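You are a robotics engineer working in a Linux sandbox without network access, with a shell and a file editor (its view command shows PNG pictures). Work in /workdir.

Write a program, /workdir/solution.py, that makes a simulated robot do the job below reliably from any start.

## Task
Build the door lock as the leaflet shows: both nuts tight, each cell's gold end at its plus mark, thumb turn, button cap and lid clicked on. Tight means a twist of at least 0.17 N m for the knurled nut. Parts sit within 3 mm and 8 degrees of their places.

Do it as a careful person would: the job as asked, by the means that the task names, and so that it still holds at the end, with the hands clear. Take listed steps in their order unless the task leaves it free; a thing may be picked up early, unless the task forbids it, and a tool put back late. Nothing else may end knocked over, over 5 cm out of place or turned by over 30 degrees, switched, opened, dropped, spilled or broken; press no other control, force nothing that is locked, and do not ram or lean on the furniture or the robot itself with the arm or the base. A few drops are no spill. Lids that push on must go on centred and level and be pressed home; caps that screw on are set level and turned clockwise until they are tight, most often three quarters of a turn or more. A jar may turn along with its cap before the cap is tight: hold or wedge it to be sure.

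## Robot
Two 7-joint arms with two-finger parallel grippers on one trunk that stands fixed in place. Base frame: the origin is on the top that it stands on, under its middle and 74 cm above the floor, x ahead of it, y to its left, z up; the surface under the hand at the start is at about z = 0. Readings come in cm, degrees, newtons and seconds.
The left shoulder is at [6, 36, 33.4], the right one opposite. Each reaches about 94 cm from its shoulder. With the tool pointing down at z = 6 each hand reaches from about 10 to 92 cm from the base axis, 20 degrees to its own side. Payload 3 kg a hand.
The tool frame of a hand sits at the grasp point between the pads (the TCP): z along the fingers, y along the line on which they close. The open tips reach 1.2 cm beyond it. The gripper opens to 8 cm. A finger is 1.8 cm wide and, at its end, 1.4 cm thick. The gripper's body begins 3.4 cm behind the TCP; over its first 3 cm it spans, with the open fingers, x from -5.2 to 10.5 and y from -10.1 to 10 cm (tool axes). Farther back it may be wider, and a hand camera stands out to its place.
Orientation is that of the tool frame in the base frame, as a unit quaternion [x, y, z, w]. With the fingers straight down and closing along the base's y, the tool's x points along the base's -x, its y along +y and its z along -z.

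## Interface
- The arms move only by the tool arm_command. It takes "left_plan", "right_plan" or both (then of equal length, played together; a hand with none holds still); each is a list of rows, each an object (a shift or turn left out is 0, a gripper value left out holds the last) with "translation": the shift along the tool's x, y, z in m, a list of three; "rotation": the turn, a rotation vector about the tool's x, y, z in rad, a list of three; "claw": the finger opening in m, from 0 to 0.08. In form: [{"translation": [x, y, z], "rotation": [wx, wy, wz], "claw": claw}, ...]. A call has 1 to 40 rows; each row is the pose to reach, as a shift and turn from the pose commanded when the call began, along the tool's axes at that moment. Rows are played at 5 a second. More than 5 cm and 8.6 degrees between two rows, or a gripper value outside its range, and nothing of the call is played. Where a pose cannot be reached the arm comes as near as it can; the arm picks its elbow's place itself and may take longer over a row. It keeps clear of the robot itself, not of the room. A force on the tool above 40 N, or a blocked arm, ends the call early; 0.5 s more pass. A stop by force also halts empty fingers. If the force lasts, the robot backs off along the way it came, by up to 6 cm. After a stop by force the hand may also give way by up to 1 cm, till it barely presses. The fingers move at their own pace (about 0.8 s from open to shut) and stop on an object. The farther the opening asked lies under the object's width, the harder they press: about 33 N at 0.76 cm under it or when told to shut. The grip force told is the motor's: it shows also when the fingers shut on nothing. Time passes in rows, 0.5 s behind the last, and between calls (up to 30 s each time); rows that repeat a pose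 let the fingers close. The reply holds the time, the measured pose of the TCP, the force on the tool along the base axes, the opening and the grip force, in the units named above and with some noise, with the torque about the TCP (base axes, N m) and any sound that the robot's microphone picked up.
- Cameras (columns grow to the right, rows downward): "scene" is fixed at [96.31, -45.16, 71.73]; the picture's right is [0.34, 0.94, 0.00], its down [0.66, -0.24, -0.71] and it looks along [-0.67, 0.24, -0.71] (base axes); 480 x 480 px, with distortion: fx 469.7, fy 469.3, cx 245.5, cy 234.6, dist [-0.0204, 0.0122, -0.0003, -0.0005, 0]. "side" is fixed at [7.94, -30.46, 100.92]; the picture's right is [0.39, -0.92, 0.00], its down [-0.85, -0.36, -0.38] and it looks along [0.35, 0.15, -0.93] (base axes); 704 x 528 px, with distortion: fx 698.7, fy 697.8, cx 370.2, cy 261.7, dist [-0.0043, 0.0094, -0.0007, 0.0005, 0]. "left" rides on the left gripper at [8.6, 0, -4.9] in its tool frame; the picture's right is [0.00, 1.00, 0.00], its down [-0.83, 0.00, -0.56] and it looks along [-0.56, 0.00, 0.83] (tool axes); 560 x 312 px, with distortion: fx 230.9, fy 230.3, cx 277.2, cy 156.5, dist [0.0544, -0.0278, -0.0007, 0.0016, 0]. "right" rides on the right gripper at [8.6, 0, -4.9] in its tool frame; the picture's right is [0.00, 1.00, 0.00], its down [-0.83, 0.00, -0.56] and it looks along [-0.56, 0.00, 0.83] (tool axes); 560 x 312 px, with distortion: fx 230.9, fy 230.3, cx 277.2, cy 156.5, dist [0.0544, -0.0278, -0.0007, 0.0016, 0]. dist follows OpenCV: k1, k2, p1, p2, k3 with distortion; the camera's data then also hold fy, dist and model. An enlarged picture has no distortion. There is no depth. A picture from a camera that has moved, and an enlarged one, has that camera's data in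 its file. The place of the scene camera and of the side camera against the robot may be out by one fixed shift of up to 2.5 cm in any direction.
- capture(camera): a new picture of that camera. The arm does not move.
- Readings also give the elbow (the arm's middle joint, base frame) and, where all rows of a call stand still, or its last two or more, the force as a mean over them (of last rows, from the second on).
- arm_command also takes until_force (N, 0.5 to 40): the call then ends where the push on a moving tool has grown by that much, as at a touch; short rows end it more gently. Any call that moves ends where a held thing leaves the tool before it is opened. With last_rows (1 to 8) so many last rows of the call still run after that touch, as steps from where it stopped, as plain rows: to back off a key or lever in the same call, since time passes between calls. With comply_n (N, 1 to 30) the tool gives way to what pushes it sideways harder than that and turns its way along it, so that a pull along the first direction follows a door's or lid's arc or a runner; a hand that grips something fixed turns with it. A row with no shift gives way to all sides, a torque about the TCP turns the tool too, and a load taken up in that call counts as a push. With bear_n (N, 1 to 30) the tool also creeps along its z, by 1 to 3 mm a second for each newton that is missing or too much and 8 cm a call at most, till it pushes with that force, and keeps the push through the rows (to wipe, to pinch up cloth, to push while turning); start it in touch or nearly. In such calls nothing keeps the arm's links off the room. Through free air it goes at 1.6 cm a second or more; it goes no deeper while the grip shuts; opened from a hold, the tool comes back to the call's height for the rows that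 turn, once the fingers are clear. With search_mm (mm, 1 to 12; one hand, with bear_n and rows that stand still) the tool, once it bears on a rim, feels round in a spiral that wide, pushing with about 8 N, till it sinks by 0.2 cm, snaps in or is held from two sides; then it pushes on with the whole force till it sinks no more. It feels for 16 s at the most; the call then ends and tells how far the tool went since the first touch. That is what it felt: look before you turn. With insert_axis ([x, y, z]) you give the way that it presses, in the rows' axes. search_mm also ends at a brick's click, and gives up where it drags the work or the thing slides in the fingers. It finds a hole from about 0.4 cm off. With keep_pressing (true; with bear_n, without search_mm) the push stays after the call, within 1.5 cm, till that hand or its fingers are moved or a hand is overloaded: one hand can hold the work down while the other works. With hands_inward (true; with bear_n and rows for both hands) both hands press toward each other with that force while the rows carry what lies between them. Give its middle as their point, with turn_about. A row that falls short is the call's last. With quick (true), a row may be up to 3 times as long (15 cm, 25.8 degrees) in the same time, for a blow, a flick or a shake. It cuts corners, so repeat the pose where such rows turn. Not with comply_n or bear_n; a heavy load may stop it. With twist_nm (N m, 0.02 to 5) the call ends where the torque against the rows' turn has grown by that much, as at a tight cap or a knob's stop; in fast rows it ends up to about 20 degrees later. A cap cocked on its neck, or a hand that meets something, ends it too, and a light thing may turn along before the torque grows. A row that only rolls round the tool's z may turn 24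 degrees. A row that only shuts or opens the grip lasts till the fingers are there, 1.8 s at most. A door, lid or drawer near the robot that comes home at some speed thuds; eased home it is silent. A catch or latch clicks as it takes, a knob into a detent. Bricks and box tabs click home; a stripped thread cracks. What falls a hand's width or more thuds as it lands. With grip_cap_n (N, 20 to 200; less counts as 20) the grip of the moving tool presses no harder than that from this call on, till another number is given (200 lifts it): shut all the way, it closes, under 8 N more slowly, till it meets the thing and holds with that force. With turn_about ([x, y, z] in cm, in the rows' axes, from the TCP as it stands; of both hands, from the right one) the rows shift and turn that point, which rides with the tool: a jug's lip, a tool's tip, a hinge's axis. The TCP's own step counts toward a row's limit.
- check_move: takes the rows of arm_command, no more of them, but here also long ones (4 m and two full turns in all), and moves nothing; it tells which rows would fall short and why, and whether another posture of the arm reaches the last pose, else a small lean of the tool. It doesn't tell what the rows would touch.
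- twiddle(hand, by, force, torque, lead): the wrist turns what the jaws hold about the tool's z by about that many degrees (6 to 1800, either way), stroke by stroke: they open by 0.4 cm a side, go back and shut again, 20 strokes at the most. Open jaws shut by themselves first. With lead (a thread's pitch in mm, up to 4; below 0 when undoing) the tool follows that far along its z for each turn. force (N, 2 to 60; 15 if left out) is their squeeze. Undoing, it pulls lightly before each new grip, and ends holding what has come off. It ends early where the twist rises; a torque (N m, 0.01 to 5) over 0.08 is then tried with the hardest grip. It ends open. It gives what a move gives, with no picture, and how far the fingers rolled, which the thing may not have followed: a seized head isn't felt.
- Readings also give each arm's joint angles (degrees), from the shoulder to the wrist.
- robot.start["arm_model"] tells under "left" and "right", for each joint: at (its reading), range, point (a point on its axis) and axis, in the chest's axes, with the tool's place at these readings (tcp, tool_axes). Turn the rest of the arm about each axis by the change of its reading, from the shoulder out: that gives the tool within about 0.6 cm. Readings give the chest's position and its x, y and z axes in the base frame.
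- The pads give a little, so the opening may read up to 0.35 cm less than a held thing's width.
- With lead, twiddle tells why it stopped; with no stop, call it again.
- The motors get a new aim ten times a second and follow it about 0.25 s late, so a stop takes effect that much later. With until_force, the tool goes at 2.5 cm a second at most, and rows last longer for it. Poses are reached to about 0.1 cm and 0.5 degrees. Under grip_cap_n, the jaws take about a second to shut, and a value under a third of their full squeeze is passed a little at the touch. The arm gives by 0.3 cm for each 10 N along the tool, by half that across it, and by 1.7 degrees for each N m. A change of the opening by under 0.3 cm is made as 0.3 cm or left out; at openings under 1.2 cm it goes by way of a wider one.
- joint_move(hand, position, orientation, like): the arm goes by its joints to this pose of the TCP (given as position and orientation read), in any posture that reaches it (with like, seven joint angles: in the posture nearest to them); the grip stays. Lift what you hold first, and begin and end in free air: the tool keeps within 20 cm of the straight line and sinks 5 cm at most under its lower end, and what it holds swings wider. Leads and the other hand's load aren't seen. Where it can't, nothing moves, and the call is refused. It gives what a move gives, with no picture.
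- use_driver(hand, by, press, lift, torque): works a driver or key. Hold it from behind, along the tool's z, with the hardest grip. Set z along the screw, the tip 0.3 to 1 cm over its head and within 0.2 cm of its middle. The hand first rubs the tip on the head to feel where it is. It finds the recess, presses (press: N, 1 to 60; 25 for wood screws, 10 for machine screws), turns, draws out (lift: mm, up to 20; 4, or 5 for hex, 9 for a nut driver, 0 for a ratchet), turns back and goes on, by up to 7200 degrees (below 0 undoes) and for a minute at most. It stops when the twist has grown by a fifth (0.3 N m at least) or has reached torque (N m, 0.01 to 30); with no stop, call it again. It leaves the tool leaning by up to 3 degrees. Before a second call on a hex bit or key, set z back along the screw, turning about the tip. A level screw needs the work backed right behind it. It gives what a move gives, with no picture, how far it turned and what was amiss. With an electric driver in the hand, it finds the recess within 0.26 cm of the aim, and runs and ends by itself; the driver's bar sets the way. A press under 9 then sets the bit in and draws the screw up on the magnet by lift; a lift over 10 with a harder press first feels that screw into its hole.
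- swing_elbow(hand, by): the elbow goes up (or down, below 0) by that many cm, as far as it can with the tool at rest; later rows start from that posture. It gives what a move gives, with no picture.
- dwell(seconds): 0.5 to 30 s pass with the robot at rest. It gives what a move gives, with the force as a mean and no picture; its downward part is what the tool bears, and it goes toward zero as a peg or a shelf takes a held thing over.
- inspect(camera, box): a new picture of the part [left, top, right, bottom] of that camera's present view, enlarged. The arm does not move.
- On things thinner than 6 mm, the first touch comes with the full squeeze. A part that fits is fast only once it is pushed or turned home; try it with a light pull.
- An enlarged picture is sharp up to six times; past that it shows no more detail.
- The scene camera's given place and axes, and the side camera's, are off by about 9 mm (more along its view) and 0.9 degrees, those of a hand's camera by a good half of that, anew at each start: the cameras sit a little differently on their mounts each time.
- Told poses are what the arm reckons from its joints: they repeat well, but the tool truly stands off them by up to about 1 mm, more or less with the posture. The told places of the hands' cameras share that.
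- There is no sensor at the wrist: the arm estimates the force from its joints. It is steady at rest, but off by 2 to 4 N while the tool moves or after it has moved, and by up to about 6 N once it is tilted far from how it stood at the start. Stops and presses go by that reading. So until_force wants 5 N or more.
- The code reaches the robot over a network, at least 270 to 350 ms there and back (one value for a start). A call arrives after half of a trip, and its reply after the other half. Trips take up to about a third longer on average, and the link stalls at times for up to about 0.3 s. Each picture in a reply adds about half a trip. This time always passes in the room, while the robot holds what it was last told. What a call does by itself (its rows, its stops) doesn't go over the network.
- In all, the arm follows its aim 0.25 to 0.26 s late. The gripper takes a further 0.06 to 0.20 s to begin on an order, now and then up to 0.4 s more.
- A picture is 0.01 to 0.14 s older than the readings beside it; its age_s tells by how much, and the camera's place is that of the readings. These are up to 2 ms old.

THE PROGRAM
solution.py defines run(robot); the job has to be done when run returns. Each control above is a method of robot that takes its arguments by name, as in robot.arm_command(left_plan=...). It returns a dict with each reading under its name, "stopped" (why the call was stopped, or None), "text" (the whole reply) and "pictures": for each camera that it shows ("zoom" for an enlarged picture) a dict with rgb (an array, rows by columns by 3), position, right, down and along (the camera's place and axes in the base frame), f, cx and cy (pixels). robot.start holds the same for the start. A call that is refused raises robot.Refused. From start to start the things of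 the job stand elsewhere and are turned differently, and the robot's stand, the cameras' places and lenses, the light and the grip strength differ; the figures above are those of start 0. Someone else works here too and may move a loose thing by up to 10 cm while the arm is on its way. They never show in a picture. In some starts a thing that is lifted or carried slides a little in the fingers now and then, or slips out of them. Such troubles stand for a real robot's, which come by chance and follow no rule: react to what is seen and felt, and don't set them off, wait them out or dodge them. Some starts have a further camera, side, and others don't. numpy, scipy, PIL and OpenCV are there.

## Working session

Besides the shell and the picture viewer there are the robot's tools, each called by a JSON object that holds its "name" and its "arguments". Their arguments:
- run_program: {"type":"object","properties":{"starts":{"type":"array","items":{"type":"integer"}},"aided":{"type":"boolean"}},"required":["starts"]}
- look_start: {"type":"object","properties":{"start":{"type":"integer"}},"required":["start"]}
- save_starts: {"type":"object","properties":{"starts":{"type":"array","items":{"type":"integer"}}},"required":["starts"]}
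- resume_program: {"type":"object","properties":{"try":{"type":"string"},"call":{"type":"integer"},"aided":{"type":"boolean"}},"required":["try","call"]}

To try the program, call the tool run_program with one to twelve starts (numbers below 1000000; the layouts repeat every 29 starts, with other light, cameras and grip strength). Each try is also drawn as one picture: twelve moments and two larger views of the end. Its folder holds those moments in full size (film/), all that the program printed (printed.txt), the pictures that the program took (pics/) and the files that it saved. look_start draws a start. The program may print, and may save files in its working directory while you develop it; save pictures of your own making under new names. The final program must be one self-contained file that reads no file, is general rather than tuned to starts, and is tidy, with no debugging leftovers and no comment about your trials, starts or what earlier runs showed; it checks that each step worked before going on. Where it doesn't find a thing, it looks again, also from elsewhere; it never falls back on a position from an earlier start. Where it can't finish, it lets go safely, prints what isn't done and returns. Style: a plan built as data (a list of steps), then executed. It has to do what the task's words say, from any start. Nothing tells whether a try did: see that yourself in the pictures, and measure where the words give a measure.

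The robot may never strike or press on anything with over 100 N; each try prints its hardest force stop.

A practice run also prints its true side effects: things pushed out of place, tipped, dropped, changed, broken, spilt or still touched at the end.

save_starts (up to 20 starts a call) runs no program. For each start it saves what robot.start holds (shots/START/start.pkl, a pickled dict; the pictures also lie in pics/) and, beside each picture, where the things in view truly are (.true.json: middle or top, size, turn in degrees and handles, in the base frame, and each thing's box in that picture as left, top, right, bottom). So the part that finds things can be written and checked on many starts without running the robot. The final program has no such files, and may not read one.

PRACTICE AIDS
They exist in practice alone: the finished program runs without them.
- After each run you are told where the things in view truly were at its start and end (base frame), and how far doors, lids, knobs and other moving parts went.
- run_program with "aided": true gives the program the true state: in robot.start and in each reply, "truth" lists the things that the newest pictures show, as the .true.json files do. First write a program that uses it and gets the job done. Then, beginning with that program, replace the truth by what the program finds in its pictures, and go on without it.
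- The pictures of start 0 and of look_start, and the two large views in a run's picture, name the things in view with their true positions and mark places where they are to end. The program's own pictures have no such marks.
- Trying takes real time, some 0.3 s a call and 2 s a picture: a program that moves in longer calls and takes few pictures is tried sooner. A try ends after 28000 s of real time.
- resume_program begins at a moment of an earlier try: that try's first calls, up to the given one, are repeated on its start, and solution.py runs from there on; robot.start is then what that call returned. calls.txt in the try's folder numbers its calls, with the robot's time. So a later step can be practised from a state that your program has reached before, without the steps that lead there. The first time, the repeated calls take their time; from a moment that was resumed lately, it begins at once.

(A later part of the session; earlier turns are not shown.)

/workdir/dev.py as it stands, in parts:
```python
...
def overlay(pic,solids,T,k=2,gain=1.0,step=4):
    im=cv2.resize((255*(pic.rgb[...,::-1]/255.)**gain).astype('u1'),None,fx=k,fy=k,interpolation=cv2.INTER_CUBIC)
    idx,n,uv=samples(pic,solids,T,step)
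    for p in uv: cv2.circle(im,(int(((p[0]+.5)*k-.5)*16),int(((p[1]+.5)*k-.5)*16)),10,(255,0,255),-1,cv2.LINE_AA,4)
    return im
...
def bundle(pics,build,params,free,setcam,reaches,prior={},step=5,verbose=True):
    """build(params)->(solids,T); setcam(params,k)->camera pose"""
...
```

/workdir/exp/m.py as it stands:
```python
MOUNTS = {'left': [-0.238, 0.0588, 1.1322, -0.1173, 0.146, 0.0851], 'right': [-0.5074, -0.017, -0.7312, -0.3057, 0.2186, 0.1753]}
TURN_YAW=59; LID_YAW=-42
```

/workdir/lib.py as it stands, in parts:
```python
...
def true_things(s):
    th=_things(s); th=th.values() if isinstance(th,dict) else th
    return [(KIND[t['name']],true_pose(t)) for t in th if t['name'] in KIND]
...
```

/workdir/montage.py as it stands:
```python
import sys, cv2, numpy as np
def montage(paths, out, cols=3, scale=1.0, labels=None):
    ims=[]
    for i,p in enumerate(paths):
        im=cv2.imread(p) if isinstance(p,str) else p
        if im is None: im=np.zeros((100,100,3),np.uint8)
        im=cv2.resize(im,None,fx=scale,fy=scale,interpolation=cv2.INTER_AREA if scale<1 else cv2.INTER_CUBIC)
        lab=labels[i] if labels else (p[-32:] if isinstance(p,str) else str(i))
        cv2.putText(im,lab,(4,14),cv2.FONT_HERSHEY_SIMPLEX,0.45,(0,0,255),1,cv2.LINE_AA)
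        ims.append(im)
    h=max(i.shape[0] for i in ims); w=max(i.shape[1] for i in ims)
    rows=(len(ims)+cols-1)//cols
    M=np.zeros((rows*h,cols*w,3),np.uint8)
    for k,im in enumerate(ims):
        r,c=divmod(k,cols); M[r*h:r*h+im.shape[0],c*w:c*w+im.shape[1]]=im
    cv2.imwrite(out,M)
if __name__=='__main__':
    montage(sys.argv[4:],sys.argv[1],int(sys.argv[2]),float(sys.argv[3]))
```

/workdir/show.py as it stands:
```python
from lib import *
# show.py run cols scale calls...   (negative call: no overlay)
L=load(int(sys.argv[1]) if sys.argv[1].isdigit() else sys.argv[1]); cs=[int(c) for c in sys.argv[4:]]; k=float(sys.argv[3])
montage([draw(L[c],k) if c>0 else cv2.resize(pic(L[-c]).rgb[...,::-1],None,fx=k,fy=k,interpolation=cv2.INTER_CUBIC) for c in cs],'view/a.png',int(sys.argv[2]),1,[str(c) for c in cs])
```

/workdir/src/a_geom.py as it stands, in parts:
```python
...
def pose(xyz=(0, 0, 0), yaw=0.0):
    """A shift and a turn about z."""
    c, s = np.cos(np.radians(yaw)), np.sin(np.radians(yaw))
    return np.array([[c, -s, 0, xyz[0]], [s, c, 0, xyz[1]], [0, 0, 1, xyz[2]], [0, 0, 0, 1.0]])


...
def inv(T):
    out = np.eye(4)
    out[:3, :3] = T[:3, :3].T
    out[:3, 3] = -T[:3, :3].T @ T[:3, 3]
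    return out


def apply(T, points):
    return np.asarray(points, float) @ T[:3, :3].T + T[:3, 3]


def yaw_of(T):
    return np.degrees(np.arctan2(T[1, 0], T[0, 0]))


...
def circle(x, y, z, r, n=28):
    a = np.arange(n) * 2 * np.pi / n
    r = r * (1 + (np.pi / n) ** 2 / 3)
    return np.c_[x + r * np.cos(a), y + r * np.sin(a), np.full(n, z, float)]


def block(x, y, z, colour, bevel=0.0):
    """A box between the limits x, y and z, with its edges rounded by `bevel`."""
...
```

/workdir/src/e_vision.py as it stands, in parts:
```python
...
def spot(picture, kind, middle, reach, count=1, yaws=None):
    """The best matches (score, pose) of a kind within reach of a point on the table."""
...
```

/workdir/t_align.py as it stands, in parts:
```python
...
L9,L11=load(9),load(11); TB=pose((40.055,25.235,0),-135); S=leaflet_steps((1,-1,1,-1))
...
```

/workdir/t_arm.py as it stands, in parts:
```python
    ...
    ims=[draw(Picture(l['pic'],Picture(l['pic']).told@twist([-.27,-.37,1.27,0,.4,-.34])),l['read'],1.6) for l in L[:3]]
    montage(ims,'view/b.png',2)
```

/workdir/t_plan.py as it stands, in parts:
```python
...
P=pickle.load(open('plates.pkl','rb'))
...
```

```bash
cd /workdir && cat > t_spread.py <<'E'
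from t_plan import *
im=np.full((700,1200,3),255,'u1'); A=[]
for s in range(29):
    B=pose(P[s][:3,3],round(yaw_of(P[s])/45)*45); th=true_things(s)
    for k,T in th:
        x,y=apply(inv(B),T[:3,3])[:2]; A.append((x,y)); cv2.putText(im,k.name[:2],(int(600+x*10)-8,int(400-y*10)+4),0,.4,(0,0,0) if T[2,3]<.1 else (0,0,255))
    for p in (np.zeros(3),*SHOULDER.values()):
        x,y=apply(inv(B),p)[:2]; cv2.circle(im,(int(600+x*10),int(400-y*10)),4,(255,0,0) if p[0] else (0,160,0),-1)
    print(s,len(th),end='; ')
cv2.rectangle(im,(600-131,400-74),(600+136,400+74),(0,0,255)); cv2.imwrite('view/b.png',im); A=np.array(A); print(A.min(0),A.max(0))
E
python t_spread.py; python show.py 9 2 1.5 -151 -153 -42 -10
```

```text
0 16; 1 16; 2 16; 3 16; 4 16; 5 16; 6 16; 7 16; 8 16; 9 16; 10 15; 11 16; 12 16; 13 16; 14 16; 15 16; 16 16; 17 16; 18 16; 19 16; 20 16; 21 16; 22 16; 23 16; 24 16; 25 16; 26 16; 27 16; 28 16; [-44.500251   -22.36994243] [40.82823011 29.38310762]
```

View /workdir/view/b.png

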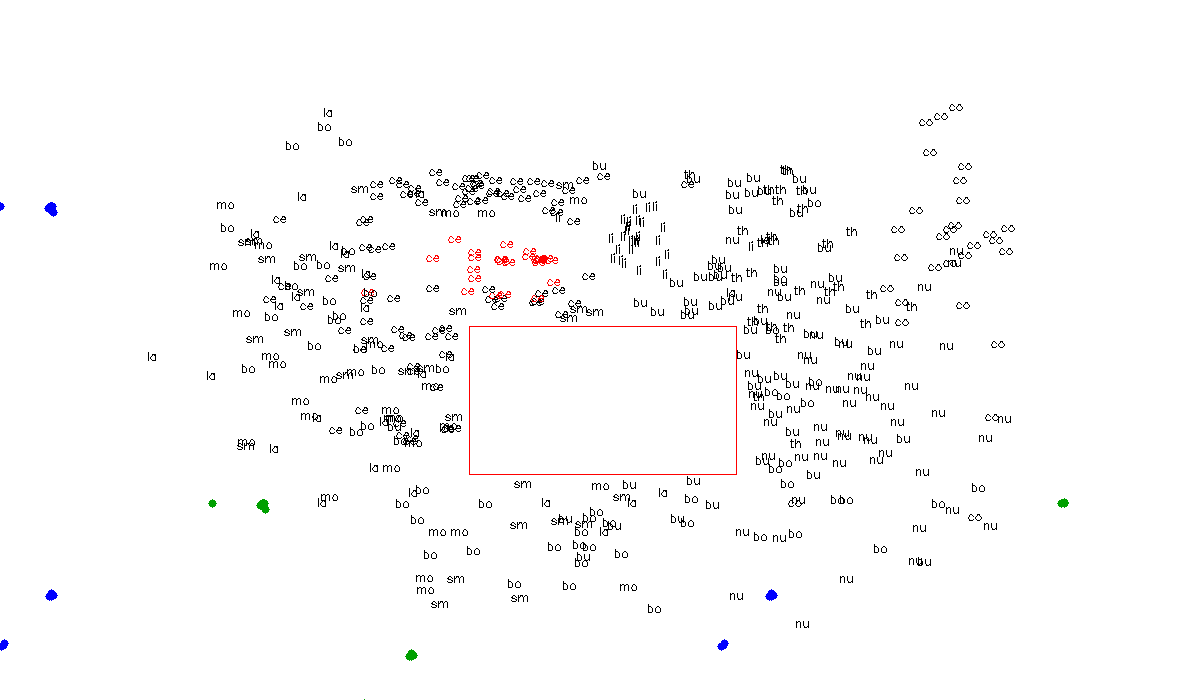

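View /workdir/view/a.png

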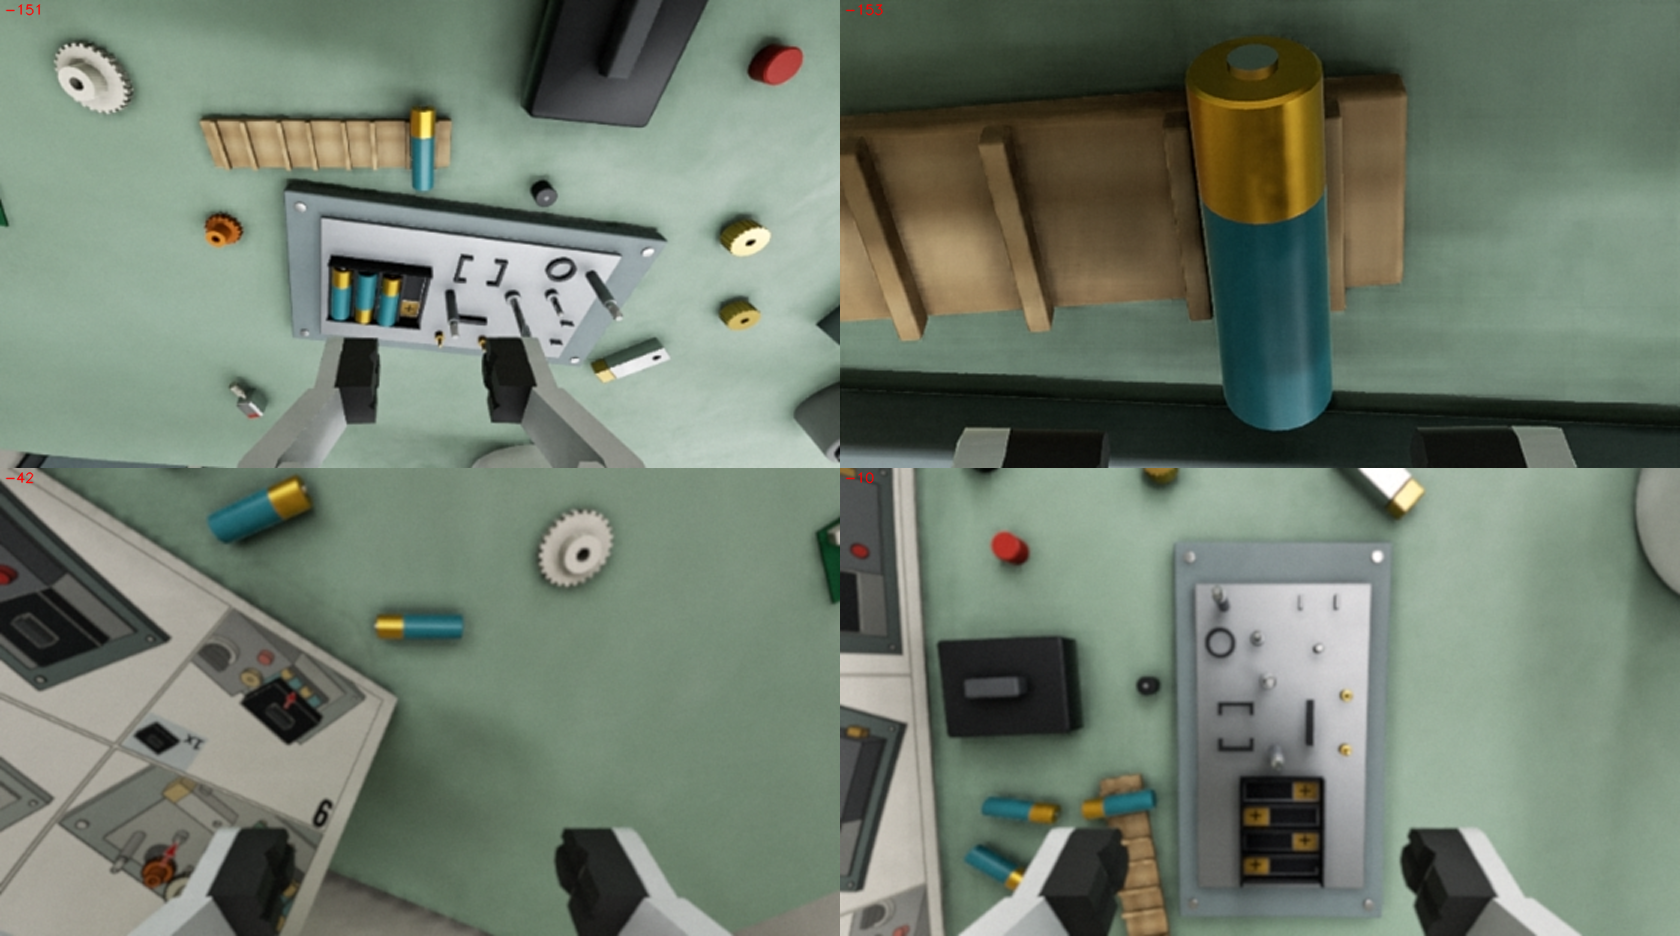

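```bash
cd /workdir && cat > t_rack.py <<'E'
from t_align import *
import dev,types
pics=[P(L9[c]) for c in(151,153,26,10)]
r=spot(pics[0],RACK,(54,23),8); print([(round(s,2),T[:3,3].round(2),round(yaw_of(T))) for s,T in r]); T0=r[0][1]
cell=pose((51.6,20.3,.5),-126)
Q=dict(l=7.3,w=1.5,h=.5,p=3.8,d=.9,t=.15,H=.85,X=0.,Y=0.,A=0.); Q0=dict(Q); A0=[p.at.copy() for p in pics]
def build(q):
    p=types.SimpleNamespace(**q); T=T0@pose((p.X,p.Y,0),p.A)
    return [block((-p.l,p.l),(-p.w,p.w),(0,p.h),'',.05)]+[block((x*p.p+s*p.d-p.t,x*p.p+s*p.d+p.t),(-p.w,p.w),(p.h,p.H),'') for x in(-1.5,-.5,.5,1.5) for s in(-1,1)],T
dev.Solid=Solid; pics=pics[:2]
dev.bundle(pics,build,Q,['X','Y','A','l','p','w'],lambda q,k:A0[k],[.6,.5,.4,.3,.2],step=4,verbose=False); print(Q)
dev.bundle(pics,build,Q,list(Q),lambda q,k:A0[k],[.2,.15,.1,.07],{'h':(.5,.01)},step=4,verbose=False); print({k:round(v,2) for k,v in Q.items()})
S_,T=build(Q); print(apply(inv(T),cell[:3,3]))
montage([dev.overlay(p,S_,T,k,.7,4) for p,k in zip(pics,(3,3))],'view/a.png',1)
E
python t_rack.py
```

```text
[(0.92, array([55.32, 25.08,  0.  ]), 55), (0.77, array([56.73, 27.2 ,  0.  ]), 54)]
{'l': np.float64(7.712964947871982), 'w': np.float64(1.4710852686330098), 'h': 0.5, 'p': np.float64(3.9928129351391224), 'd': 0.9, 't': 0.15, 'H': 0.85, 'X': np.float64(0.14841800323667326), 'Y': np.float64(0.17196474833680886), 'A': np.float64(-0.3903896131350487)}
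{'l': np.float64(7.69), 'w': np.float64(1.47), 'h': np.float64(0.5), 'p': np.float64(3.97), 'd': np.float64(0.88), 't': np.float64(0.13), 'H': np.float64(0.9), 'X': np.float64(0.13), 'Y': np.float64(0.17), 'A': np.float64(-0.31)}
[-6.17791499  0.06522903  0.5       ]
```

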